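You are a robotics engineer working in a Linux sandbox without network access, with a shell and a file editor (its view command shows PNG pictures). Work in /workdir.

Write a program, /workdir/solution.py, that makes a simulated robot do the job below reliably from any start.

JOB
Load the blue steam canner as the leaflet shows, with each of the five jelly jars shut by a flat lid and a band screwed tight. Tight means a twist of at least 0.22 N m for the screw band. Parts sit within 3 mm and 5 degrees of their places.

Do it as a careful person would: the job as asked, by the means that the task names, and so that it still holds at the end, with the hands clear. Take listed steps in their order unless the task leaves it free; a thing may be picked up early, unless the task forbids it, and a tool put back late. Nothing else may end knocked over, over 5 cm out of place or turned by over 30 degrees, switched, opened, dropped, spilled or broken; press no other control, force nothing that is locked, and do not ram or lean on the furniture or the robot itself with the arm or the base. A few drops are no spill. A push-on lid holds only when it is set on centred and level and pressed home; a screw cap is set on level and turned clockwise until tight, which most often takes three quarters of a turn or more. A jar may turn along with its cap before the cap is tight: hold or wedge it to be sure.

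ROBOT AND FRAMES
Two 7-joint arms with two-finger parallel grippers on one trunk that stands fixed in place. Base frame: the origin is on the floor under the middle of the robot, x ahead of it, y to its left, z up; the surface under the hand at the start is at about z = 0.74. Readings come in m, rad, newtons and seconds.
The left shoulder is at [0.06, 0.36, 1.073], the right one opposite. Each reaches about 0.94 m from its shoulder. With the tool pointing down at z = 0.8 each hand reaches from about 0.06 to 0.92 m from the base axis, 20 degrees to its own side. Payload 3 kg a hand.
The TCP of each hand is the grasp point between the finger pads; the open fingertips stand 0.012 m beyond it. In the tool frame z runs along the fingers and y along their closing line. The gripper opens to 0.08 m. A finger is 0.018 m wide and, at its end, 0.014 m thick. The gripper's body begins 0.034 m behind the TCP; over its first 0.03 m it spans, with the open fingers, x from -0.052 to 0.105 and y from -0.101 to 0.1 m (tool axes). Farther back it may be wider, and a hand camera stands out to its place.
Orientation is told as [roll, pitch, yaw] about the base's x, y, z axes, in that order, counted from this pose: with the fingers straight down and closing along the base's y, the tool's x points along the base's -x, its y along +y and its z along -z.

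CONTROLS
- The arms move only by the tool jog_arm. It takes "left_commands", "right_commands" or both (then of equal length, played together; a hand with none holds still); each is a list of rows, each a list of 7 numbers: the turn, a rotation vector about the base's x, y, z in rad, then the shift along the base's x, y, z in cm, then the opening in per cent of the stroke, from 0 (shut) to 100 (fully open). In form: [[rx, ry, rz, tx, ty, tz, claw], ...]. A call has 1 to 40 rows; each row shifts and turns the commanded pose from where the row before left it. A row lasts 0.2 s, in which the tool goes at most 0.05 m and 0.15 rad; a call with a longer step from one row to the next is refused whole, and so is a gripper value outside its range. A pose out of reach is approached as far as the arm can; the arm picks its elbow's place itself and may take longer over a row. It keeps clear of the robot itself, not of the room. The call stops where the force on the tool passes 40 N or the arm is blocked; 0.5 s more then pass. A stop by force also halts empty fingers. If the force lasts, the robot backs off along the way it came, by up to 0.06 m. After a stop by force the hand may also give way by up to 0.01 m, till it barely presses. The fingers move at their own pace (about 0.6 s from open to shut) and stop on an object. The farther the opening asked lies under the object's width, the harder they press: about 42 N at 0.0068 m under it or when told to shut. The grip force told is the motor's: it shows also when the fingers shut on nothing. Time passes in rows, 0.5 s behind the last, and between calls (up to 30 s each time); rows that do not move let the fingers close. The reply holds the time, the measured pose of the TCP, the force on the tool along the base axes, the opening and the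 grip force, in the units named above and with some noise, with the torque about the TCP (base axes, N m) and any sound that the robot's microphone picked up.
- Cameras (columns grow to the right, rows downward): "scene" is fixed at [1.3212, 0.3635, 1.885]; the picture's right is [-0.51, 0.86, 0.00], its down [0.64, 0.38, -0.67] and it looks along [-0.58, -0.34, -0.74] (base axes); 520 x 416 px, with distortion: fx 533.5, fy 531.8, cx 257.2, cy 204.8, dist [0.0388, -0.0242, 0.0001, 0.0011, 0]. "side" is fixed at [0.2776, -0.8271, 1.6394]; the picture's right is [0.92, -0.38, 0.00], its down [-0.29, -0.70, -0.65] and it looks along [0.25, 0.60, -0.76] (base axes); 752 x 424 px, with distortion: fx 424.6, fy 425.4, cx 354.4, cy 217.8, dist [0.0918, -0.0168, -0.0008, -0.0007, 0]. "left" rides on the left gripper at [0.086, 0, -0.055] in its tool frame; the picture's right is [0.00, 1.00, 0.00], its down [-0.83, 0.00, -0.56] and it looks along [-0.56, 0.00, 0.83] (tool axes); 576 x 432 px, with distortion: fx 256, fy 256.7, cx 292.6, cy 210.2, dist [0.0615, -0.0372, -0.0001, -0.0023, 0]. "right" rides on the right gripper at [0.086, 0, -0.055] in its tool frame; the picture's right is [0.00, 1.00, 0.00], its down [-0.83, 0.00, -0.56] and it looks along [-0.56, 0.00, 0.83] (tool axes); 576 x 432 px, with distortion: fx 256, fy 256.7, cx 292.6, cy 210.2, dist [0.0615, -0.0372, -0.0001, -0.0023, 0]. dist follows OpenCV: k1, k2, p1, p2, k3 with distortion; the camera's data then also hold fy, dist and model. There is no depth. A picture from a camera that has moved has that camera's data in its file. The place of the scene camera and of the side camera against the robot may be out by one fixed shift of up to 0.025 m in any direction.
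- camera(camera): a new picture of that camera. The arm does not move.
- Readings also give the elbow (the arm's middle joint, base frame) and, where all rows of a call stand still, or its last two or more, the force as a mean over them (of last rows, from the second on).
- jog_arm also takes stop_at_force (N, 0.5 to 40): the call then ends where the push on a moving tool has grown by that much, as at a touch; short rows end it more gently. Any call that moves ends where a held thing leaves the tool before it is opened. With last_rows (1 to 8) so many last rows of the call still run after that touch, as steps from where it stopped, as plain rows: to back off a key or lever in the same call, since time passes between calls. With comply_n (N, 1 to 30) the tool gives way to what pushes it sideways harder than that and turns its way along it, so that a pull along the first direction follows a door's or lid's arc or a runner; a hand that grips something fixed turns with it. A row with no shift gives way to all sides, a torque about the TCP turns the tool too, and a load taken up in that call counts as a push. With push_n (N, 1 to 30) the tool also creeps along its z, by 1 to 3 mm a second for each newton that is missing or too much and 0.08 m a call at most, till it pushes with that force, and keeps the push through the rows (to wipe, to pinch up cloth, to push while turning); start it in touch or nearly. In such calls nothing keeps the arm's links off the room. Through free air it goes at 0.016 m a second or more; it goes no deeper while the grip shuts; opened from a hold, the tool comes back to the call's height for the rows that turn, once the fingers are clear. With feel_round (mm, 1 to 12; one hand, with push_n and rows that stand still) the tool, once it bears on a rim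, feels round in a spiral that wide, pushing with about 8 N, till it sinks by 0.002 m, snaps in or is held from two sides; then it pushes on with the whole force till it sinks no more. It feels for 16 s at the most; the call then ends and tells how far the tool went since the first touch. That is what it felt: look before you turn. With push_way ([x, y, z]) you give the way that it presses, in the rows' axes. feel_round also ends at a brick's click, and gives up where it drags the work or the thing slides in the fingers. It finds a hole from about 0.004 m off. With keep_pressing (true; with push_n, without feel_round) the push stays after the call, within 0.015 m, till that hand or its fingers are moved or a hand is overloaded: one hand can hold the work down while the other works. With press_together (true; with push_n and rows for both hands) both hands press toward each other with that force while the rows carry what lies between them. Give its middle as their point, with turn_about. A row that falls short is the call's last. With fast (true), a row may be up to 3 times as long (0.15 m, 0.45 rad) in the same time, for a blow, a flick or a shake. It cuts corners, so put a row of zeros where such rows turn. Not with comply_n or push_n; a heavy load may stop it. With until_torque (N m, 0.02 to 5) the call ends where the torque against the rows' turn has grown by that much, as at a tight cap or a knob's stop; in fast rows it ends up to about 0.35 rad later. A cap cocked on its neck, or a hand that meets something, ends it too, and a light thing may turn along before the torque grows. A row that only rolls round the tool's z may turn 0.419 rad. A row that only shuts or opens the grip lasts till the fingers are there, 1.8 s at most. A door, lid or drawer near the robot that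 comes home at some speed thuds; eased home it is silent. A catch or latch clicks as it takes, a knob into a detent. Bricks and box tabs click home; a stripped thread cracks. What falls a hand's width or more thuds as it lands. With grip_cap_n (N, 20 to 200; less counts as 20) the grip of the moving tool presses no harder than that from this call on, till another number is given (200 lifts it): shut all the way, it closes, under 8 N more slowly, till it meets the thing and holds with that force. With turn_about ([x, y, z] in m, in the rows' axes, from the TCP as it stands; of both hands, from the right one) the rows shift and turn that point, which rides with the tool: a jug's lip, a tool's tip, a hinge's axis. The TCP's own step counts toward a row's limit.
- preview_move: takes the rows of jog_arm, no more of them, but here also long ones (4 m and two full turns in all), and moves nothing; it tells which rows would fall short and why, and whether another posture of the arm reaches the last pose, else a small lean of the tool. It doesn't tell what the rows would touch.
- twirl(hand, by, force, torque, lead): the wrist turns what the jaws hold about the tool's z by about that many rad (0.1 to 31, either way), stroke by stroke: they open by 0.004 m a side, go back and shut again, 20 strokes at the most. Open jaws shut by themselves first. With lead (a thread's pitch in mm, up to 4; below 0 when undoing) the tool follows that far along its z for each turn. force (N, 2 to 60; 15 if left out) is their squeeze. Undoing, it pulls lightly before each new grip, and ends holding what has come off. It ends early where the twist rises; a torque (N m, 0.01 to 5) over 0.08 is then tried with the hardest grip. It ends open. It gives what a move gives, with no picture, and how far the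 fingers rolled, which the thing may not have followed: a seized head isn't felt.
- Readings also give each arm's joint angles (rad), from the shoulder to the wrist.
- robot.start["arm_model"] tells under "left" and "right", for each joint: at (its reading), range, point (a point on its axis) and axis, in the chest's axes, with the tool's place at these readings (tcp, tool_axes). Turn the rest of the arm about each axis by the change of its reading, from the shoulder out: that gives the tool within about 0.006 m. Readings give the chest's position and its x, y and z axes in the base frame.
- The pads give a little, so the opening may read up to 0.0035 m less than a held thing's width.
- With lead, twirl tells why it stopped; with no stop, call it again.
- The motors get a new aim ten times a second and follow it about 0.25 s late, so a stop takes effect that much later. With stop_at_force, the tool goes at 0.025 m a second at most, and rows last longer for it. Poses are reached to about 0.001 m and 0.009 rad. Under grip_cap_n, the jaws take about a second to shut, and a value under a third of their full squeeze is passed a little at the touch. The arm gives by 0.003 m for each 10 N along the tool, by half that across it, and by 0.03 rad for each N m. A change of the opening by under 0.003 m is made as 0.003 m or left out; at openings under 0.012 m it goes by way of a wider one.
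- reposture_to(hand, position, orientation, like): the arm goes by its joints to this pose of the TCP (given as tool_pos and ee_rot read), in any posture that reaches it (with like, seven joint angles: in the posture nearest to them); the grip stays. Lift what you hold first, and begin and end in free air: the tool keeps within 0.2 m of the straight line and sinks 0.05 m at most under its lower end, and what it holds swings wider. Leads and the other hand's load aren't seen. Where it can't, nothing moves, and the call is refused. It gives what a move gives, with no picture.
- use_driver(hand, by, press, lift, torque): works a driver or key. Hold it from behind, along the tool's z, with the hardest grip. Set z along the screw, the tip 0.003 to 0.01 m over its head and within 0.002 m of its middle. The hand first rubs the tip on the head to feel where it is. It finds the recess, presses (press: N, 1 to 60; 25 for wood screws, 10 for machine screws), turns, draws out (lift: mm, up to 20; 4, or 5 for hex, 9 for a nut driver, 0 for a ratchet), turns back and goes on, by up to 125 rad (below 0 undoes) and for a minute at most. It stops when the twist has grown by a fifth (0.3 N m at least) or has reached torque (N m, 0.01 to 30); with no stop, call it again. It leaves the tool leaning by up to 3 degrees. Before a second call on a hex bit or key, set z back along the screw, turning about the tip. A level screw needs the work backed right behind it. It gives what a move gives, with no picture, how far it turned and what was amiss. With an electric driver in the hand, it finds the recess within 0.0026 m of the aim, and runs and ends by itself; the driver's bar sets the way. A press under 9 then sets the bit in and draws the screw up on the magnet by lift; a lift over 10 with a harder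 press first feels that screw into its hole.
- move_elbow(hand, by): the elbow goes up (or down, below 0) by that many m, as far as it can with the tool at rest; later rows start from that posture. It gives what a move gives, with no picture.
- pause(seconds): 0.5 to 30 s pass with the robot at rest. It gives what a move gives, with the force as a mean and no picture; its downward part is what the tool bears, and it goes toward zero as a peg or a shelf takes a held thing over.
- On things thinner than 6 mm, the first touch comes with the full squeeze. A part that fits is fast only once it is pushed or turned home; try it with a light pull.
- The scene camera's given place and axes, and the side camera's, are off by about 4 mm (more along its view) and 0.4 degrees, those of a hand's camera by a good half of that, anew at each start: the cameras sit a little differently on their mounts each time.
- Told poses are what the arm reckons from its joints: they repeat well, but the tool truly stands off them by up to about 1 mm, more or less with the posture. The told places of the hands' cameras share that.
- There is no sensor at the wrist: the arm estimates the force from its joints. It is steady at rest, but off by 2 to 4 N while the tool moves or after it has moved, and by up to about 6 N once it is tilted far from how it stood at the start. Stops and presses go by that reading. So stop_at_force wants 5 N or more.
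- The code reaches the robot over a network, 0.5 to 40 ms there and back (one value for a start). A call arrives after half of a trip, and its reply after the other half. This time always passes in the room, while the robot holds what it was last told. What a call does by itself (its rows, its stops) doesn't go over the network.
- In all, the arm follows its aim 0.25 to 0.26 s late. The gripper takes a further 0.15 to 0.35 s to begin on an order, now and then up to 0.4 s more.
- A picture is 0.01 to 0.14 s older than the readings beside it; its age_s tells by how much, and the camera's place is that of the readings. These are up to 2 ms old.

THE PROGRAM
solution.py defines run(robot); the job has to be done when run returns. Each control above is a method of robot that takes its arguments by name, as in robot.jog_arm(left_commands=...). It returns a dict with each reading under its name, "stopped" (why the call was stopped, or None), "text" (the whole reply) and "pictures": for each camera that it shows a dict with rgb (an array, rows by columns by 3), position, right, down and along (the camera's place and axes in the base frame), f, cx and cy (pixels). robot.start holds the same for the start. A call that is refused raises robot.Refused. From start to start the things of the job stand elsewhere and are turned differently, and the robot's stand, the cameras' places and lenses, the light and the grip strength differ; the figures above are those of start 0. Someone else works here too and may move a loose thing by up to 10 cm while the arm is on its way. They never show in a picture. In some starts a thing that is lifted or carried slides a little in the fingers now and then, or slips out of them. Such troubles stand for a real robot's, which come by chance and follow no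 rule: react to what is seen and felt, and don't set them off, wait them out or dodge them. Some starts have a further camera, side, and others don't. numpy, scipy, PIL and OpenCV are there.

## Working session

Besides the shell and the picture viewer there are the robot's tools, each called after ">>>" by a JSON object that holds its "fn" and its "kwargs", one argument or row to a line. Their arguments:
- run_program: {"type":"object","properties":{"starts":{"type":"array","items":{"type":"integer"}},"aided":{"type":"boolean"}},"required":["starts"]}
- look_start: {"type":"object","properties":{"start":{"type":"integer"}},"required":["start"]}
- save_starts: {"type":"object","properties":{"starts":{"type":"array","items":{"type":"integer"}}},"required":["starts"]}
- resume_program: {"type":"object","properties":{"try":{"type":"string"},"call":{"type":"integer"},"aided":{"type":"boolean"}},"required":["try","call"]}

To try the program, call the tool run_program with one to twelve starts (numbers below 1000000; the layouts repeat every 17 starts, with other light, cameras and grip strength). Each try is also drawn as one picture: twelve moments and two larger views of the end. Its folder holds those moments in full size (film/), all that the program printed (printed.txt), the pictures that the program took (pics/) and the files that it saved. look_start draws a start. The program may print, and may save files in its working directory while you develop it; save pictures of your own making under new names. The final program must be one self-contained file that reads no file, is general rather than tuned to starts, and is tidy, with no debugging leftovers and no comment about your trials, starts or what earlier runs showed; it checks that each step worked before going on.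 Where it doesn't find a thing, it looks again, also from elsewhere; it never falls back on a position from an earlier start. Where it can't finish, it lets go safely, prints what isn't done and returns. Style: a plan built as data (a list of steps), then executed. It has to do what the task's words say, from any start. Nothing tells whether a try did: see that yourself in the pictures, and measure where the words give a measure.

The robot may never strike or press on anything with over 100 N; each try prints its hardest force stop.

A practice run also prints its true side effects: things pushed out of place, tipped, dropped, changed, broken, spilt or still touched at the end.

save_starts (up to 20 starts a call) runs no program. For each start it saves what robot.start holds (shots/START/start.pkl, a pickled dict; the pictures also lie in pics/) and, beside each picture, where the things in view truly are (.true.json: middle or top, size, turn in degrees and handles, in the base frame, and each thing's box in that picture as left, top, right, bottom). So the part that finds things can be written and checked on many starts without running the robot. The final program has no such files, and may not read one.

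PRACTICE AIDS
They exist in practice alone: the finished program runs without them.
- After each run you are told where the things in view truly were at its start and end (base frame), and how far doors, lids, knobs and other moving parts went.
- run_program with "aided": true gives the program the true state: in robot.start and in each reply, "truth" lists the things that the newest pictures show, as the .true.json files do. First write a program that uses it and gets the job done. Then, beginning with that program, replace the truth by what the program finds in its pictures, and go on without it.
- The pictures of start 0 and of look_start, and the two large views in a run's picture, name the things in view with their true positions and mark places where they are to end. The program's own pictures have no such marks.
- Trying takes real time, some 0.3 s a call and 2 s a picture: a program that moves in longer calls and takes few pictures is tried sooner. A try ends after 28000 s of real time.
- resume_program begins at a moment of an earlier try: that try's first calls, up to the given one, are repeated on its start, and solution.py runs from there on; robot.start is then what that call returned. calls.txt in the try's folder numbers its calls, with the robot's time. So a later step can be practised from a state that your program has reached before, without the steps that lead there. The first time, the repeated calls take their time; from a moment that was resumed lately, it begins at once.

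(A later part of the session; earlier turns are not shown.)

```bash
cd /workdir; cat dev/view.py dev/find.py
```

```text
def sample(image, uv):
    """The image's values between its pixels; zero outside it."""
    flat = uv.reshape(-1, 2)
    padded = np.zeros((len(flat) // 1024 * 1024 + 1024, 2), np.float32)
    padded[:len(flat)] = flat
    values = cv2.remap(image, padded.reshape(-1, 1024, 2), None, cv2.INTER_LINEAR)
    return values.reshape(-1, *image.shape[2:])[:len(flat)].reshape(uv.shape[:-1] + image.shape[2:])


class Camera:
    """What is learnt of a hand's camera: its true place on the mount and how it shows the table's wood."""

    def __init__(self):
        self.mount = np.zeros(6)
        self.wood = None


class View:
    """A picture of a hand's camera, with its colours and edges and without the hand itself."""

    def __init__(self, picture, camera, tcp, tool, opening):
        self.picture, self.tcp, self.tool = picture, tcp, tool
        self.focal = np.array([picture["f"], picture.get("fy", picture["f"])])
        self.middle = np.array([picture["cx"], picture["cy"]])
        self.distortion = np.array(picture.get("dist", np.zeros(5)), float)
        self.remount(camera.mount)
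        self.free = self.mask_hand(opening)
        rgb = cv2.GaussianBlur(picture["rgb"].astype(np.float32), (0, 0), 0.7)

        slope = cv2.Scharr(rgb, -1, 1, 0) + 1j * cv2.Scharr(rgb, -1, 0, 1)
        twice, power = (slope ** 2).sum(2), (abs(slope) ** 2).sum(2)
        twice *= self.free / (cv2.dilate(power, np.ones((5, 5))) + 12 * np.percentile(power, 40) + 2e4)
        self.edges = np.dstack([twice.real, twice.imag, self.free]).astype(np.float32)

        tones = np.log(rgb + 8) @ np.float32([[1, 0, -1], [0.5, -1, 0.5], [1 / 3] * 3]).T
        if camera.wood is None:
            woody = (tones[..., 0] > 0.2) & (abs(tones[..., 1]) < 0.08) & (rgb.max(2) < 250) & (self.free > 0)
            camera.wood = np.median(tones[woody], 0)
        warm, pink, self.light = np.moveaxis(tones - camera.wood, -1, 0)
        jelly, glare = pink + 0.1 * warm > 0.05, rgb[..., :2].min(2) > 235
        wood = (abs(warm) < 0.2) & (abs(pink) < 0.06)
        spot = cv2.morphologyEx(self.light, cv2.MORPH_BLACKHAT, np.ones((9, 9))) > 0.15
        colours = {
            "wood": wood,
            "jelly": jelly,
            "blue": warm < -0.55,
            "gold": (pink < -0.045) & (warm > -0.2) | glare,
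            "metal": (warm > -0.65) & (warm < -0.2) & ~jelly,
            "pale": self.light > -0.25,
            "black": (self.light < -0.15) & (warm < -0.05) & ~jelly,
            "spot": cv2.dilate(np.uint8(spot & (cv2.blur(np.float32(wood), (15, 15)) > 0.7)), np.ones((3, 3))),
        }
        self.colours = {name: mask * self.free for name, mask in colours.items()}

    def remount(self, mount):
        """Correct the camera's told place by a shift and a turn in its own axes."""
        told = Rotation.from_matrix([self.picture[key] for key in ("right", "down", "along")]).as_matrix()
        self.origin = self.picture["position"] + mount[:3] @ told
        self.axes = turn(mount[3:]) @ told

    def mask_hand(self, opening):
        """One where the picture shows the room, zero where it shows the fingers."""
        mask = np.ones(self.picture["rgb"].shape[:2], np.uint8)
        for side, ends in itertools.product((-1, 1), zip(FINGER, FINGER[1:])):
            corners = [(x, side * (opening / 2 + y), z) for z, *ys in ends for y in ys for x in (-0.011, 0.011)]
            outline = self.pixels(self.tcp + corners @ self.tool.T).astype(np.int32)
            cv2.fillConvexPoly(mask, cv2.convexHull(outline), 0)
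        mask[-25:] = 0
        return cv2.erode(mask, np.ones((5, 5)), borderValue=0).astype(np.float32)

    def pixels(self, points):
        """Where points lie in the picture."""
        x, y, z = np.tensordot(self.axes, points - self.origin, (1, -1))
        x, y = x / np.maximum(z, 1e-3), y / np.maximum(z, 1e-3)
        k1, k2, p1, p2, k3 = self.distortion
        r2 = np.minimum(x * x + y * y, 2.3)
        radial = 1 + r2 * (k1 + r2 * (k2 + r2 * k3)) + 2 * np.clip(p1 * y + p2 * x, -0.1, 0.1)
        return np.stack([x * radial + p2 * r2, y * radial + p1 * r2], -1) * self.focal + self.middle

    def read(self, image, points):
        return sample(image, self.pixels(points))

    def follow(self, curves):
        """For each point of the curves: how well an edge runs along it (-1 to 1) and whether it is in view."""
        uv = self.pixels(curves)
        way = np.gradient(uv[..., 0] + 1j * uv[..., 1], axis=-1) ** 2
        found = sample(self.edges, uv)
        return -(found[..., 0] * way.real + found[..., 1] * way.imag) / (abs(way) + 1e-9), found[..., 2]

def level_grid(centre, half, cell):
    """Points on a level rectangle round the centre; half is its half size, or those along x and y."""
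    steps = [np.arange(-size, size + cell / 2, cell) for size in np.broadcast_to(half, 2)]
    return centre + np.stack(np.meshgrid(*steps, [0.0], indexing="ij"), -1)[:, :, 0]


def ring(radius, height, count=48):
    return radius * heading(np.arange(count) * 2 * np.pi / count) + height * UP


def climb(score, start, steps, halvings=4):
    """The best place near the start, by a pattern search; score rates many places at once."""
    moves = np.array(list(itertools.product(*[(0, -step, step) if step else (0,) for step in steps])))
    for _ in range(12 * halvings):
        scores = score(start + moves)
        best = np.argmax(scores)
        start = start + moves[best]
        if best == 0:
            moves, halvings = moves / 2, halvings - 1
            if not halvings:
                break
    return scores[best], start


def edge_fit(view, curves):
    """How well the picture's edges follow each set of curves, as far as they are in view."""
    along, seen = view.follow(curves)
    return along.sum((-2, -1)) / np.maximum(seen.sum((-2, -1)), 0.75 * np.prod(seen.shape[-2:]))


def circle_fit(view, kind, feet):
    """How well things of a kind on these feet explain the picture's edges."""
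    circles = np.array([ring(*circle) for circle in LOOKS[kind].circles])
    parts = np.array_split(feet, 1 + len(feet) // 2000)
    return np.concatenate([edge_fit(view, part[:, None, None] + circles) for part in parts])


def coloured(view, kind, feet):
    """Whether things on these feet would show enough of their colour."""
    look = LOOKS[kind]
    probes = feet[..., None, :] + ring(*look.probe)
    return view.read(view.colours[look.colour], probes).sum(-1) >= look.share * view.read(view.free, probes).sum(-1)


def on_circle(view, image, grid, radius, height):
    """The image's mean on a level circle round each point of the grid."""
    steps = int(radius / (grid[1, 0, 0] - grid[0, 0, 0]))
    circle = cv2.circle(np.zeros((2 * steps + 1,) * 2, np.float32), (steps, steps), steps, 1)
    return cv2.filter2D(view.read(image, grid + height * UP), -1, circle / circle.sum())


def summits(grid, scores, least, spacing):
    """The local best points of the grid, best first."""
    size = int(2 * spacing / (grid[1, 0, 0] - grid[0, 0, 0]))
    tops = (scores == ndimage.maximum_filter(scores, size)) & (scores > least)
    found = []
    for index in np.argsort(-scores[tops]):
        if all(apart(grid[tops][index], other) > spacing for _, other in found):
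            found.append((scores[tops][index], grid[tops][index]))
    return found


def search(views, kind, centre, half):
    """Things of a kind that stand on the centre's level, roughly, as (fit, foot) and best first."""
    look, grid, least = LOOKS[kind], level_grid(centre, half, 0.002), 0.25 if kind == "pan" else 0.5
    seen = np.array([on_circle(view, view.free, grid, *look.probe) for view in views])
    colours = np.array([on_circle(view, view.colours[look.colour], grid, *look.probe) for view in views])
    likely = ndimage.maximum_filter(colours.sum(0) > least * np.maximum(seen.sum(0), 1.0), 3)
    fits = np.zeros(seen.shape)
    for view, fit, colour in zip(views, fits, colours):
        worth = likely & (ndimage.maximum_filter(colour, 3) > 0.8 * least)
        fit[worth] = circle_fit(view, kind, grid[worth])
    fits = ndimage.maximum_filter(fits, (1, 5, 5)) * 0.7 + ndimage.uniform_filter(fits, (1, 3, 3)) * 0.3
    return summits(grid, (fits * seen).sum(0) / (seen.sum(0) + 0.5), 0.1, 0.04)


def search_patches(views, colour, centre, half):
    """Small patches of a colour on the wood that show in two views or more, as (score, point) and best first."""
    grid, scores = level_grid(centre, half, 0.002), []
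    for view in views:
        core, around, wood = (on_circle(view, view.colours[name], grid, radius, 0.016)
                              for name, radius in ((colour, 0.008), (colour, 0.034), ("wood", 0.04)))
        scores.append(cv2.GaussianBlur((core - around).clip(0) * np.sqrt(wood.clip(0)), (0, 0), 2))
    return summits(grid, np.sqrt(np.sort(scores, 0)[-2:].prod(0)), 0.1, 0.04)


def body_fit(view, kind, middles, axes, colour=0.0):
    """How well things with these middles and axes explain the picture's edges and, by a weight, its colours."""
    body, middles, axes = BODIES[kind], middles[:, None], np.broadcast_to(axes, middles.shape)[:, None]
    towards = unit(view.origin - middles)
    facing = (towards * axes).sum(-1)
    across = unit(np.cross(axes, towards))
    x, y, _ = ring(1, 0, 40).T
    circle = x[:, None] * np.cross(across, axes) + y[:, None] * across
    along = np.linspace(*body.wall[1:], 20)[:, None]
    wall = np.r_[along, along[::-1]] * axes + body.wall[0] * np.repeat([1, -1], 20)[:, None] * across
    curves = [radius * circle + level * axes for radius, level, _ in body.rims] + [wall]
    shown = [1.0 * ((facing * level > 0) | (x > 1 - 2 * share)) for _, level, share in body.rims]
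    hidden = np.linalg.norm(np.cross(wall + DIAL_HALF * axes, towards), axis=-1) < DIAL_RADIUS * facing
    shown.append(min(1.0, np.ptp(along) / 0.035) * ~(hidden & (kind == "thermometer")))
    fits = (view.follow(middles[:, None] + np.stack(curves, 1))[0] * np.stack(shown, 1)).sum((1, 2)) / 120
    for radius, level, name in body.patches if colour else ():
        share = view.read(view.colours[name], middles + radius * circle + level * axes).mean(1)
        fits += colour * share * (facing[:, 0] * level >= 0)
    return fits


def refine_body(views, kind, middle, axis, resting=False):
    """The fit, middle and axis of the thing near this pose; resting keeps its lowest point on the table."""
    body, first = BODIES[kind], unit(np.cross(axis, [0.6, 0.7, 0.4]))
    tips = np.array([first, np.cross(axis, first)]) / 0.03
    corners = np.array([rim[:2] for rim in body.rims] + [body.wall[:2]])

    def unpack(poses):
        axes = unit(axis + poses[:, 3:] @ tips)
        lowest = TABLE + (corners @ [apart(axes, UP), -axes[:, 2]]).max(0)
        return np.c_[poses[:, :2], lowest if resting else np.maximum(lowest, poses[:, 2])], axes

    fit, pose = climb(lambda poses: np.mean([body_fit(view, kind, *unpack(poses)) for view in views], 0),
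                      np.r_[middle, 0, 0], [0.002, 0.002, 0 if resting else 0.002, 0.002, 0.002])
    return fit, *(part[0] for part in unpack(pose[None]))


def find_body(views, kind, near, rests):
    """The fit, middle and axis of a thing near a point, tried in each of these ways to rest."""

    def fit_of(middles, axis):
        return np.mean([body_fit(view, kind, middles, axis, colour=0.2) for view in views], 0)

    tries = []
    for tilt, height in rests:
        middles = level_grid(at(near, TABLE + height), 0.03, 0.002).reshape(-1, 3)
        for way in np.linspace(0, 2 * np.pi, int(1 + 22 * np.sin(tilt)), endpoint=False):
            axis = np.sin(tilt) * heading(way) + np.cos(tilt) * UP
            fits = fit_of(middles, axis)
            tries.append((fits.max(), middles[fits.argmax()], axis))
    tries.sort(key=lambda one: -one[0])
    poses = [refine_body(views, kind, middle, sign * axis, resting=kind == "thermometer")
             for _, middle, axis in tries[:6] for sign in (1, -1)]
    return max(poses, key=lambda pose: fit_of(pose[1][None], pose[2]))


def find_held(views, kind, tcp, tool, middle, axis):
    """The fit, middle and axis of a thing that may have slid and tipped in a hand from this pose in the tool's axes."""
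    slides = level_grid(np.zeros(3), 0.018, 0.0015).reshape(-1, 3) @ tool.T[[0, 2, 1]]
    middle, poses = tcp + tool @ middle, []
    for tipped in (tool @ turn([0, tip, 0]) @ axis for tip in (0, -0.15, 0.15)):
        fits = np.mean([body_fit(view, kind, middle + slides, tipped) for view in views], 0)
        poses += [refine_body(views, kind, middle + slide, tipped) for slide in (0.0, *slides[np.argsort(-fits)[:4]])]
    return max(poses, key=lambda one: one[0])


def upturned(view, kind, foot):
    """Whether a lid or a band that lies on this foot's level looks the wrong way up."""
    if kind not in ("lid", "band"):
        return False
    middles = level_grid(foot + BODIES[kind].half * UP, 0.002, 0.0005).reshape(-1, 3)
    return body_fit(view, kind, middles, -UP, 0.3).max() > body_fit(view, kind, middles, UP, 0.3).max()


def locate(view, kind, near, half):
    """The foot of the thing that stands within half of a point and on its level, or None."""
    feet = level_grid(near, half, 0.001).reshape(-1, 3)
    best = feet[np.argsort(-circle_fit(view, kind, feet))[:3]]
    fit, foot = max((climb(lambda some: circle_fit(view, kind, some), foot, [0.0005, 0.0005, 0]) for foot in best),
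                    key=lambda one: one[0])
    return foot if fit > LOOKS[kind].fit and coloured(view, kind, foot) and not upturned(view, kind, foot) else None


def slide_of(view, kind, foot):
    """How far a held thing hangs below this foot; zero unless the picture clearly tells otherwise."""
    slides = np.arange(-0.003, 0.014, 0.0002)
    fits = circle_fit(view, kind, foot - np.outer(slides, UP))
    return slides[fits.argmax()] if fits.max() > fits[abs(slides) < 0.0015].max() + 0.04 else 0.0


def dark_dots(view, centre, half):
    """The middles of the small spots on the centre's level that are darker than all round them."""
    cell = 0.0006
    points = level_grid(centre, half, cell)
    light = cv2.GaussianBlur(view.read(view.light, points), (0, 0), 1.5)
    around = np.rint(ring(8, 0, 12)[:, :2]).astype(int)
    contrast = np.min([np.roll(light, step, (0, 1)) for step in around], 0) - light
    depth = cv2.GaussianBlur(light, (0, 0), 5) - cv2.GaussianBlur(light, (0, 0), 1.5)
    peaks = (depth == ndimage.maximum_filter(depth, 9)) & (contrast > 0.15)
    i, j = np.nonzero(peaks & ndimage.binary_erosion(view.read(view.free, points) > 0.99, iterations=8))
    dots = points[i, j]
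    for axis, (a, b) in enumerate([(depth[i - 1, j], depth[i + 1, j]), (depth[i, j - 1], depth[i, j + 1])]):
        dots[:, axis] += cell * (b - a) / (4 * depth[i, j] - 2 * a - 2 * b + 1e-9)
    return dots


def pocket_floors(foot, yaw):
    return foot + POCKET_RADIUS * heading(yaw + np.radians(np.arange(0, 360, 72))) + PLATE * UP


def rack_holes(foot, yaw):
    """The rack's steam holes: seven in each of the five pockets."""
    rosette = np.r_[[[0, 0, 0]], HOLE_RADIUS * heading(yaw + np.radians(np.arange(18, 378, 60)))]
    return (pocket_floors(foot, yaw)[:, None] + rosette).reshape(-1, 3)


def match_holes(view, foot, yaws, scales=(1.0,)):
    """Steam holes in view of a rack near this foot: its best yaw, the holes' places and their numbers."""
    dots = dark_dots(view, foot + PLATE * UP, 0.1)
    best = (0.0, yaws[0], dots[:0], np.zeros(0, int))
    for yaw, scale in itertools.product(yaws, scales):
        gaps = dots[:, None] - foot - (rack_holes(foot, yaw) - foot) * (scale, scale, 1)
        for shift in gaps[np.linalg.norm(gaps, axis=2) < 0.009][::2]:
            misses = apart(gaps, shift)
            score, near = np.exp(-(misses.min(1) / 0.0015) ** 2).sum(), misses.min(1) < 0.0025
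            if score > best[0]:
                best = (score, yaw, dots[near], misses.argmin(1)[near])
    return best[1:]


def calibrate(views, foot):
    """From several views of the rack: the camera's place on its mount and the rack's foot and yaw, or None."""

    def best_match(view):
        feet = [one for one in (foot, locate(view, "rack", foot, 0.02)) if one is not None]
        yaws, scales = np.radians(np.arange(0, 360, 2)), np.linspace(0.955, 1.045, 5)
        return max((match_holes(view, one, yaws, scales) for one in feet), key=lambda one: len(one[2]))

    matches = [best_match(view) for view in views]
    seen = [(view, view.pixels(dots), holes) for view, (_, dots, holes) in zip(views, matches) if len(holes) >= 9]
    if len(seen) < 2:
        return None

    def misses(guess):
        places = rack_holes(at(guess[6:], foot[2]), guess[8])
        for view in views:
            view.remount(guess[:6])
        errors = [(view.pixels(places[holes]) - uv).ravel() for view, uv, holes in seen]
        return np.concatenate(errors + [guess[:3] / 0.006, guess[3:6] / 0.008])

    yaw = max(matches, key=lambda one: len(one[2]))[0]
    fit = least_squares(misses, np.r_[np.zeros(6), foot[:2], yaw], loss="soft_l1", f_scale=0.7, x_scale=0.001)
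    return (fit.x[:6], at(fit.x[6:], foot[2]), fit.x[8]) if np.percentile(abs(fit.fun), 80) < 1.0 else None
```

```bash
cd /workdir; ls runs | tail -30; for s in 412 414 418 423; do echo == $s; cat runs/063_start$s/printed.txt | cut -c1-170; ls runs/063_start$s | head; wc -l runs/063_start$s/calls.txt; done; cat dev/pp.py; cat dev/dv.py
```

```text
056_start310
057_start310
058_start310
059_start310
060_start310
061_start204
062_start400
062_start401
062_start402
062_start403
062_start404
062_start405
062_start406
062_start407
062_start408
062_start409
062_start410
062_start411
063_start412
063_start413
063_start414
063_start415
063_start416
063_start417
063_start418
063_start419
063_start420
063_start421
063_start422
063_start423
== 412
jar 3 into the rack: the left arm was stopped in row 9 (left hand): the held thing left the tool; the commanded pose is now the measured one
jar 5 into the rack: the left hand has no room or reach there
jar 5 into the rack: the left hand has no room or reach there
jar 5 into the rack: the left hand has no room or reach there
jar 5 into the rack: the left hand has no room or reach there
jar 5 into the rack: the left hand has no room or reach there
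jar 5 into the rack: the right hand has no room or reach there
jar 5 into the rack: the left hand has no room or reach there
jar 5 into the rack: the left hand has no room or reach there
jar 5 into the rack: the left hand has no room or reach there
jar 5 into the rack: the jar isn't properly between the fingers
jar 5 into the rack: the left hand has no room or reach there
jar 5 into the rack: the left hand has no room or reach there
Not done: jar 5 into the rack, lid 1 on its jar, lid 2 on its jar, lid 3 on its jar, lid 4 on its jar, lid 5 on its jar, band 1 on its jar, band 1 screwed down, band 1 ti
calls.txt
film
film.png
pics
printed.txt
solution.py
547 runs/063_start412/calls.txt
== 414
jar 1 into the rack: the jar isn't where it was
lid 2 on its jar: the lid has moved
lid 2 on its jar: the right arm was stopped in row 15 (right hand): the held thing left the tool; the commanded pose is now the measured one
lid 3 on its jar: the jars in the rack aren't clear
lid 3 on its jar: the lid isn't where it was
lid 4 on its jar: the right hand has no room or reach there
lid 4 on its jar: the right hand has no room or reach there
lid 4 on its jar: the right hand has no room or reach there
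lid 4 on its jar: the lid isn't where it was
lid 5 on its jar: the right hand has no room or reach there
lid 5 on its jar: the right hand has no room or reach there
lid 5 on its jar: the right hand has no room or reach there
lid 5 on its jar: the right hand has no room or reach there
lid 5 on its jar: the right hand has no room or reach there
lid 5 on its jar: the right hand has no room or reach there
lid 5 on its jar: the right hand has no room or reach there
lid 5 on its jar: the right hand has no room or reach there
lid 5 on its jar: the right hand has no room or reach there
lid 5 on its jar: the right hand has no room or reach there
lid 5 on its jar: the right hand has no room or reach there
lid 5 on its jar: the right hand has no room or reach there
Not done: lid 5 on its jar, band 1 on its jar, band 1 screwed down, band 1 tight, band 2 on its jar, band 2 screwed down, band 2 tight, band 3 on its jar, band 3 screwed 
calls.txt
film
film.png
pics
printed.txt
solution.py
1058 runs/063_start414/calls.txt
== 418
jar 1 into the rack: the jar isn't where it was
jar 2 into the rack: the left arm was stopped in row 5 (left hand): the held thing left the tool; the commanded pose is now the measured one
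band 2 tight: the right arm was stopped in row 5 (right hand): the held thing left the tool; the commanded pose is now the measured one
band 4 on its jar: the right arm was stopped in row 4 (right hand): the held thing left the tool; the commanded pose is now the measured one
band 4 screwed down: the band isn't where it was
band 4 screwed down: the band isn't where it was
band 4 screwed down: the band isn't where it was
band 4 screwed down: the band isn't where it was
band 4 screwed down: the band isn't where it was
band 4 screwed down: the band isn't where it was
band 4 screwed down: the band isn't where it was
band 4 screwed down: the band isn't where it was
band 4 screwed down: the band isn't where it was
band 4 screwed down: the band isn't where it was
band 4 screwed down: the band isn't where it was
band 4 screwed down: the band isn't where it was
Not done: band 4 screwed down, band 4 tight, band 5 on its jar, band 5 screwed down, band 5 tight, rack in the pan's middle, dome on the pan, thermometer into the dome.
calls.txt
film
film.png
pics
printed.txt
solution.py
967 runs/063_start418/calls.txt
== 423
jar 4 into the rack: the jar doesn't go into its place
lid 5 on its jar: the lid isn't where it was
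lid 5 on its jar: the right hand has no room or reach there
lid 5 on its jar: the lid isn't where it was
lid 5 on its jar: the right hand has no room or reach there
lid 5 on its jar: the lid isn't where it was
lid 5 on its jar: the right hand has no room or reach there
lid 5 on its jar: the right hand has no room or reach there
lid 5 on its jar: the right hand has no room or reach there
lid 5 on its jar: the lid isn't where it was
lid 5 on its jar: the right hand has no room or reach there
lid 5 on its jar: the right hand has no room or reach there
lid 5 on its jar: the right hand has no room or reach there
Not done: lid 5 on its jar, band 1 on its jar, band 1 screwed down, band 1 tight, band 2 on its jar, band 2 screwed down, band 2 tight, band 3 on its jar, band 3 screwed 
calls.txt
film
film.png
pics
printed.txt
solution.py
745 runs/063_start423/calls.txt
import sys,cv2,numpy as np,glob
sys.path.insert(0,'/workdir/dev')
run=sys.argv[1]; n=int(sys.argv[2]); ims=[]
for a in sys.argv[3:]:
    f=glob.glob(f'/workdir/runs/{run}/pics/{a}_*.png')[0]; im=cv2.imread(f); cv2.putText(im,f.split('/')[-1],(5,20),0,.6,(0,255,255),2); ims.append(im)
while len(ims)%n: ims.append(ims[0]*0)
cv2.imwrite('/workdir/v/a.png',np.vstack([np.hstack(ims[i:i+n]) for i in range(0,len(ims),n)]))
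import sys,os,pickle,glob; sys.path.insert(0,'/workdir/dev')
import lib
from lib import pk,save,grid
for _f in ('head','consts','view','find'):
    if os.path.exists(f'/workdir/dev/{_f}.py'): exec(compile(open(f'/workdir/dev/{_f}.py').read(),_f,'exec'))
def hand(p):
    d=lambda h:np.linalg.norm(np.array(p['state'][h+'_tool_pos'])-p['pic']['position']); return min(('left','right'),key=d)
WOOD={}
def V(p,mount=np.zeros(6),run=None):
    h=hand(p); s=p['state']; cam=Camera(); cam.mount=mount
    if run:
        if (run,h) not in WOOD:
            q=sorted(glob.glob(f'/workdir/runs/{run}/p*_{h}_*.pkl'))[0]; q=pickle.load(open(q,'rb')); c=Camera(); View(q['pic'],c,np.array(q['state'][h+'_tool_pos']),Rotation.from_euler('xyz',q['state'][h+'_ee_rot']).as_matrix()@TOOL_DOWN,.08); WOOD[run,h]=c.wood
        cam.wood=WOOD[run,h]
    return View(p['pic'],cam,np.array(s[h+'_tool_pos']),Rotation.from_euler('xyz',s[h+'_ee_rot']).as_matrix()@TOOL_DOWN,s[h+'_width'])
def TT(p,name): return [t for t in p['truth'] if name in t['name']]
def TC(p,name): return [np.array(t['centre']) for t in TT(p,name)]
S11=(17,19,20,21,30,18,22,23,28,31,32,26)
def draw(v,curves,k=2,col=(0,255,0)):
    im=cv2.resize(v.picture['rgb'],None,fx=k,fy=k,interpolation=cv2.INTER_CUBIC)
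    for u,w in ((v.pixels(np.concatenate([np.reshape(c,(-1,3)) for c in curves]))+.5)*k-.5) if len(curves) else []:
        if abs(u)<1e4 and abs(w)<1e4: cv2.circle(im,(int(round(u)),int(round(w))),1,col,-1)
    return im
def truecal(run,h):
    f=f'/workdir/dev/cache_{run}_{h}.pkl'
    if os.path.exists(f): return pickle.load(open(f,'rb'))
    D=[]
    for p in pk(run,f'p*_{h}_*.pkl'):
        t=TT(p,'rack')[0]; c=np.array(t['centre']); z=.751 if c[2]<.773 else .755
        if c[2]>.777 or np.linalg.norm(c-p['pic']['position'])>.27: continue
        v=V(p); d=dark_dots(v,at(c,z),.1); H=rack_holes([*c[:2],np.radians(t['yaw']-18)],z)
        if len(d) and len(match(d,H,.006)[0])>=13: D.append((v,v.pixels(d),H,z))
    x=np.zeros(6+3*len(D))
    if not D: return x
    def HH(x,k,H): c=H.mean(0); q=x[6+3*k:9+3*k]; return (H-c)@turn([0,0,q[2]]).T+c+[q[0],q[1],0]
    for g in (.007,.003):
        M=[]
        for k,(v,uv,H,z) in enumerate(D): v.remount(x[:6]); M.append(match(v.ground(uv,z),HH(x,k,H),g))
        def fn(x):
            for v,*_ in D: v.remount(x[:6])
            return np.concatenate([(v.pixels(HH(x,k,H)[i])-uv[d]).ravel()*.3 for k,((v,uv,H,z),(d,i)) in enumerate(zip(D,M))]+[x[:3]/.006,x[3:6]/.008,x[6:]/np.tile([.0005,.0005,.005],len(D))])
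        x=least_squares(fn,x,loss='soft_l1',x_scale=.001).x
    pickle.dump(x[:6],open(f,'wb')); return x[:6]
R9=[f'009_start{s}' for s in (1,2,3,4,6,9)]; R11=[f'011_start{s}' for s in S11]
def views(runs,pat):
    for r in runs:
        for f in sorted(glob.glob(f'/workdir/runs/{r}/{pat}')):
            p=pickle.load(open(f,'rb')); p['name']=r[:3]+'_'+r.split('start')[1]+'/'+os.path.basename(f)[:-4]; yield p,V(p,truecal(r,hand(p)),r)
def nearest(p,v,name): return min(TC(p,name),key=lambda c:apart(c,v.tcp))
def shots(ss):
    for s in ss:
        st=lib.load(s); T=lib.alltruth(s)
        for h in ('left','right'):
            p={'pic':st['pictures'][h],'state':st,'truth':T,'name':f'shot{s}/{h}'}; yield p,V(p)

NAME={'pan':'pan','rack':'rack','jar':'jelly','lid':'sealing','band':'band','dome':'dome'}
FOOT={'pan':.74,'rack':.74,'jar':.74,'lid':.758,'band':.74,'dome':.74}
np.set_printoptions(linewidth=200,suppress=True)
def C(f):
    p=pickle.load(open(f,'rb')); p['pic']['rgb']=cv2.imdecode(p['pic']['rgb'],1); p['name']=f.split('runs/')[1][:-4].replace('start','')
    h=p['hand']; s=p['state']; cam=Camera(); cam.mount=p['mount']; cam.wood=p['wood']
    return p,View(p['pic'],cam,np.array(s[h+'_tool_pos']),Rotation.from_euler('xyz',s[h+'_ee_rot']).as_matrix()@TOOL_DOWN,s[h+'_width'])
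def CS(pat): return (C(f) for f in sorted(glob.glob('/workdir/runs/'+pat+'.pkl')))
def show(pats,n=3,name='a',k=1):
    ims=[]
    for pat in pats:
        for p,v in CS(pat):
            im=p['pic']['rgb'].copy(); cv2.putText(im,p['name'],(5,20),0,.55,(255,255,0),2); ims.append(im)
    save(name,grid(ims,n),k)
def meter_curves(d,a):
    u=unit(np.cross(a,[.6,.7,.4])); w=np.cross(a,u); x,y,_=ring(DIAL_RADIUS,0,30).T; rim=x[:,None]*u+y[:,None]*w
    return [d+rim-DIAL_HALF*a,d+rim+DIAL_HALF*a,d+np.linspace(0,STEM_TIP,10)[:,None]*a]
def meter_crop(v,d,a,h=50,k=4):
    im=cv2.copyMakeBorder(draw(v,meter_curves(d,a),k),999,999,999,999,0); u,w=(v.pixels(d+.01*a)*k).astype(int).clip(-500,2500)+999; return im[w-h*k:w+h*k,u-h*k:u+h*k]
```

View /workdir/runs/063_start412/film.png

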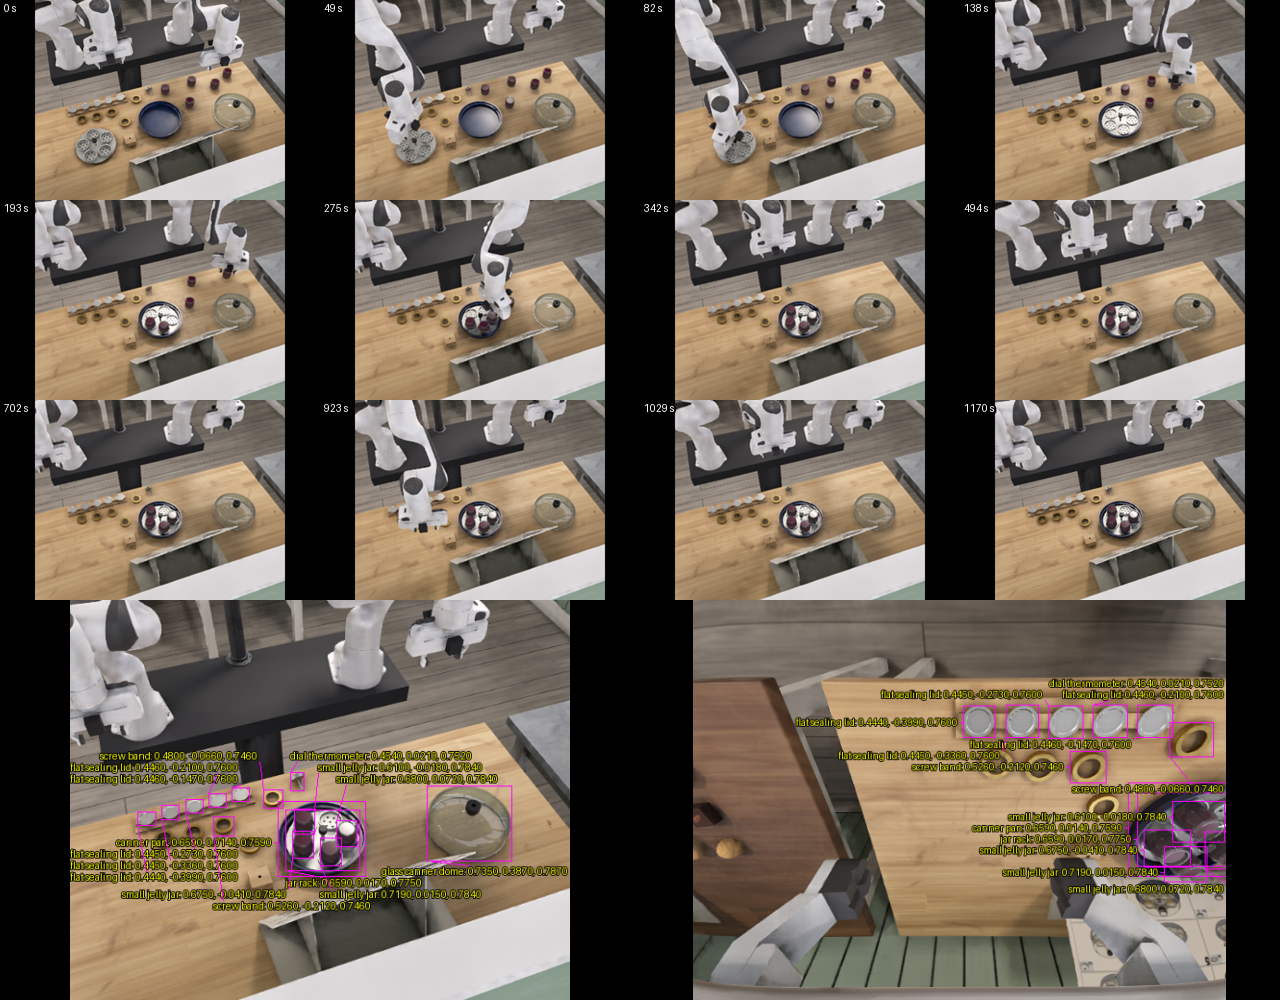

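```bash
cd /workdir; head -c 1500 runs/063_start412/calls.txt; echo; grep -n "left the tool" runs/063_start412/calls.txt | cut -c1-300; ls runs/063_start412/film runs/063_start412/pics | head -40
```

```text
1 3.2 s jog_arm
2 5.7 s jog_arm
3 5.7 s camera
4 8.3 s jog_arm
5 10.8 s jog_arm
6 10.8 s camera
7 14.1 s jog_arm
8 14.2 s camera
9 17.3 s jog_arm
10 17.3 s camera
11 20.3 s jog_arm
12 23.6 s jog_arm
13 23.6 s camera
14 26.8 s jog_arm
15 26.8 s camera
16 41.0 s jog_arm
17 44.5 s jog_arm
18 44.6 s camera
19 49.3 s jog_arm
20 49.3 s camera
21 54.1 s jog_arm
22 54.1 s camera
23 61.2 s jog_arm
24 61.2 s camera
25 66.2 s jog_arm
26 66.2 s camera
27 71.2 s jog_arm
28 71.2 s camera
29 76.0 s jog_arm
30 76.0 s camera
31 77.4 s jog_arm
32 77.4 s camera
33 78.6 s jog_arm
34 79.7 s jog_arm
35 80.8 s jog_arm
36 82.5 s jog_arm
37 83.6 s jog_arm
38 84.9 s jog_arm
39 88.5 s jog_arm
40 88.5 s camera
41 89.6 s jog_arm
42 90.7 s jog_arm
43 91.8 s jog_arm
44 98.2 s jog_arm
45 99.3 s jog_arm
46 100.8 s jog_arm
47 102.1 s jog_arm
48 102.1 s camera
49 107.1 s jog_arm
50 111.2 s jog_arm
51 111.2 s camera
52 116.0 s jog_arm
53 116.0 s camera
54 120.8 s jog_arm
55 120.8 s camera
56 130.0 s jog_arm
57 130.0 s camera
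58 131.4 s jog_arm
59 131.4 s camera
60 132.6 s jog_arm
61 133.7 s jog_arm
62 134.8 s jog_arm
63 136.7 s jog_arm
64 138.1 s jog_arm
65 139.4 s jog_arm
66 143.6 s jog_arm
67 143.6 s camera
68 144.9 s jog_arm
69 146.1 s jog_arm
70 147.2 s jog_arm
71 150.6 s jog_arm
72 151.8 s jog_arm
73 153.3 s jog_arm
74 154.4 s jog_arm
75 154.4 s camera
76 157.8 s jog_arm
77 157.8 s camera
78 159.2 s jog_arm
79 159.2 s camera
80 160.4 s jog_arm
81 161.5 s jog_arm
82 162.6 s jog_arm
83 164.5 s jog_arm
84 166
runs/063_start412/film:
00_0s.png
01_49s.png
02_82s.png
03_138s.png
04_193s.png
05_275s.png
06_342s.png
07_494s.png
08_702s.png
09_923s.png
10_1029s.png
11_1170s.png

runs/063_start412/pics:
000_left.json
000_left.png
000_right.json
000_right.png
000_scene.json
000_scene.png
000_side.json
000_side.png
004_left.json
004_left.png
008_right.json
008_right.png
010_right.json
010_right.png
013_right.json
013_right.png
017_left.json
017_left.png
019_left.json
019_left.png
023_right.json
023_right.png
026_right.json
026_right.png
028_right.json
```

```bash
cd /workdir; awk '$2>178 && $2<235' runs/063_start412/calls.txt | tr '\n' ';'; echo; ls runs/063_start412/pics/*.png | sed 's/.*\///' | tr '\n' ' ' | cut -c1-900; echo; cat runs/063_start412/pics/004_left.json | head -c 600; grep -n "sound\|thud" -r runs/05[12]_start*/log.txt | cut -c1-260 | head -40
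```

```text
92 178.9 s jog_arm;93 180.4 s jog_arm;94 181.5 s jog_arm;95 181.5 s camera;96 186.2 s jog_arm;97 186.2 s camera;98 187.6 s jog_arm;99 187.6 s camera;100 188.8 s jog_arm;101 189.9 s jog_arm;102 191.0 s jog_arm;103 192.9 s jog_arm;104 194.6 s jog_arm;105 195.9 s jog_arm;106 198.5 s jog_arm;107 199.6 s jog_arm;108 200.7 s jog_arm;109 201.8 s jog_arm;110 202.9 s jog_arm;111 206.3 s jog_arm;112 208.2 s reposture_to;113 210.7 s jog_arm;114 210.7 s camera;115 213.3 s jog_arm;116 216.0 s jog_arm;117 216.0 s camera;118 218.8 s jog_arm;119 218.8 s camera;120 221.9 s jog_arm;121 222.0 s camera;122 224.9 s jog_arm;123 228.0 s jog_arm;124 228.0 s camera;125 231.2 s jog_arm;126 231.2 s camera;
000_left.png 000_right.png 000_scene.png 000_side.png 004_left.png 008_right.png 010_right.png 013_right.png 017_left.png 019_left.png 023_right.png 026_right.png 028_right.png 031_right.png 033_right.png 036_right.png 038_right.png 041_right.png 051_right.png 060_right.png 064_left.png 067_left.png 069_left.png 072_left.png 074_left.png 083_left.png 093_left.png 095_left.png 097_left.png 106_left.png 116_left.png 118_left.png 120_left.png 137_left.png 140_right.png 143_right.png 145_right.png 148_left.png 151_left.png 153_left.png 156_left.png 157_left.png 159_left.png 161_left.png 170_left.png 179_left.png 181_left.png 183_left.png 191_left.png 199_left.png 203_right.png 205_right.png 207_right.png 214_left.png 217_right.png 220_right.png 222_right.png 225_left.png 227_left.png 230_left.png 232_left.png 233_left.png 237_right.png 240_right.png 242_right.png 244_right.png 252_left.png 2

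{"position": [0.4457, 0.2807, 1.131], "right": [-0.0008, 1.0, -0.0032], "down": [0.9216, 0.002, 0.3883], "along": [0.3883, -0.0026, -0.9216], "f": 256.0, "cx": 292.6, "cy": 210.2, "fy": 256.7, "dist": [0.0615, -0.0372, -0.0001, -0.0023, 0], "model": "radial", "age_s": 0.018}
```

```bash
cd /workdir; python3 dev/pp.py 063_start412 3 118 120 137 145 148 151 && echo ok
```

```text
ok
```

View /workdir/v/a.png

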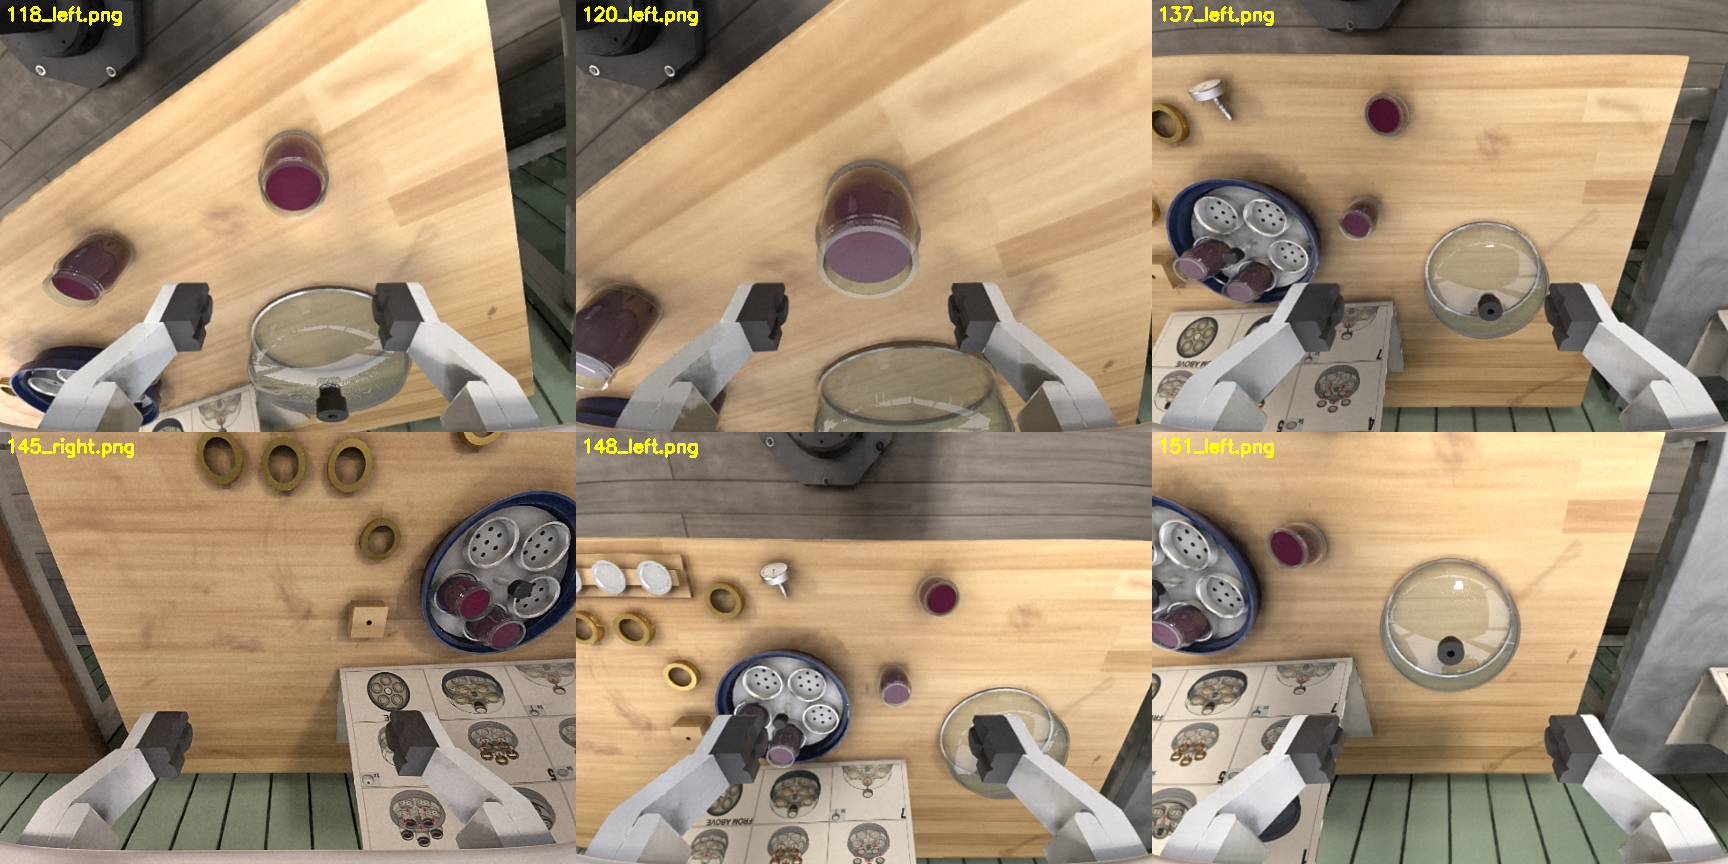

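```bash
cd /workdir; grep -h -H "left the tool" runs/0[3-6]*_start*/log.txt | grep -v PRINT | sed 's/runs\///; s/\/log.txt//; s/jog_arm//; s/(left hand): the held.*//; s/(right hand): the held.*//; s/F \[.*T \[[^]]*\]//' | awk '!s[$0]++' | cut -c1-170 | head -90; echo; grep -c "" /dev/null; grep -h "slipped\|left the tool" runs/0[3-6]*_start*/printed.txt | sed 's/[0-9] //; s/:.*left the tool.*/: left the tool/' | sort | uniq -c | sort -rn
```

```text
033_start55: 481.6    #283 right  {} [ 0.4433 -0.2715  0.867 ] yaw 1.47  w 0.0000 stopped in row 3 
033_start57: 477.0    #268 right  {} [ 0.75   -0.0985  0.8663] yaw 1.46  w 0.0126 stopped in row 18 
033_start57:1099.5    #622 right  {} [ 0.8135 -0.1515  0.95  ] yaw 0.11  w 0.0000 stopped in row 3 
033_start61: 314.7    #185 right  {} [0.6124 0.0269 0.8675] yaw 0.21  w 0.0263 stopped in row 17 
033_start63:1516.5    #834 right  {} [ 0.7411 -0.3937  0.9228] yaw 0.74  w 0.0000 stopped in row 4 
033_start63:1794.4    #961 right  {} [ 0.5431 -0.0321  0.9559] yaw 1.36  w 0.0000 stopped in row 4 
038_start68: 137.2    #64 left  {} [0.4122 0.3638 0.8637] yaw -0.73  w 0.0000 stopped in row 2 
038_start73:1210.0    #729 right  {} [ 0.6723 -0.0199  0.9663] yaw 0.44  w 0.0114 stopped in row 6 
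038_start79:1474.0    #865 right  {} [ 0.769  -0.06    0.9233] yaw -1.25  w 0.0000 stopped in row 4 
038_start79:1572.7    #914 right  {} [ 0.7703 -0.0622  0.8896] yaw -1.36  w 0.0000 stopped in row 3 
038_start83:  83.7    #39 right  {} [ 0.7315 -0.355   0.8964] yaw 0.84  w 0.0000 stopped in row 4 
038_start83:1578.2    #977 left  {} [0.8193 0.3865 0.9349] yaw -0.41  w 0.0000 stopped in row 5 
044_start76: 585.0    #344 right  {} [ 0.7672 -0.0722  0.8382] yaw 0.32  w 0.0262 stopped in row 5 
045_start74: 361.5    #200 left  {} [0.6564 0.1151 0.8999] yaw -1.14  w 0.0074 stopped in row 5 
045_start74:1408.0    #782 right  {} [ 0.8128 -0.1484  0.8378] yaw 1.57  w 0.0401 stopped in row 5 
045_start97:1250.2    #728 right  {} [ 0.6982 -0.1441  0.9684] yaw 0.26  w 0.0324 stopped in row 5 
046_start97:1249.5    #727 right  {} [ 0.6993 -0.1449  0.9667] yaw 0.26  w 0.0302 stopped in row 5 
051_start211: 929.4    #536 right  {} [ 0.681  -0.0328  0.8386] yaw 1.89  w 0.0403 stopped in row 5 
051_start211:1633.7    #934 left  {} [0.8368 0.3258 0.9332] yaw -0.32  w 0.0253 stopped in row 3 
051_start212: 226.4    #126 left  {} [ 0.5003 -0.0257  0.8993] yaw -1.46  w 0.0361 stopped in row 4 

0
     12 band tight: left the tool
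      9 jar into the rack: left the tool
      6 thermometer into the dome: left the tool
      5 lid on its jar: left the tool
      4 jar into the rack: the jar slipped out
      2 rack into the pan: left the tool
      2 dome on the pan: left the tool
      1 band on its jar: left the tool
```

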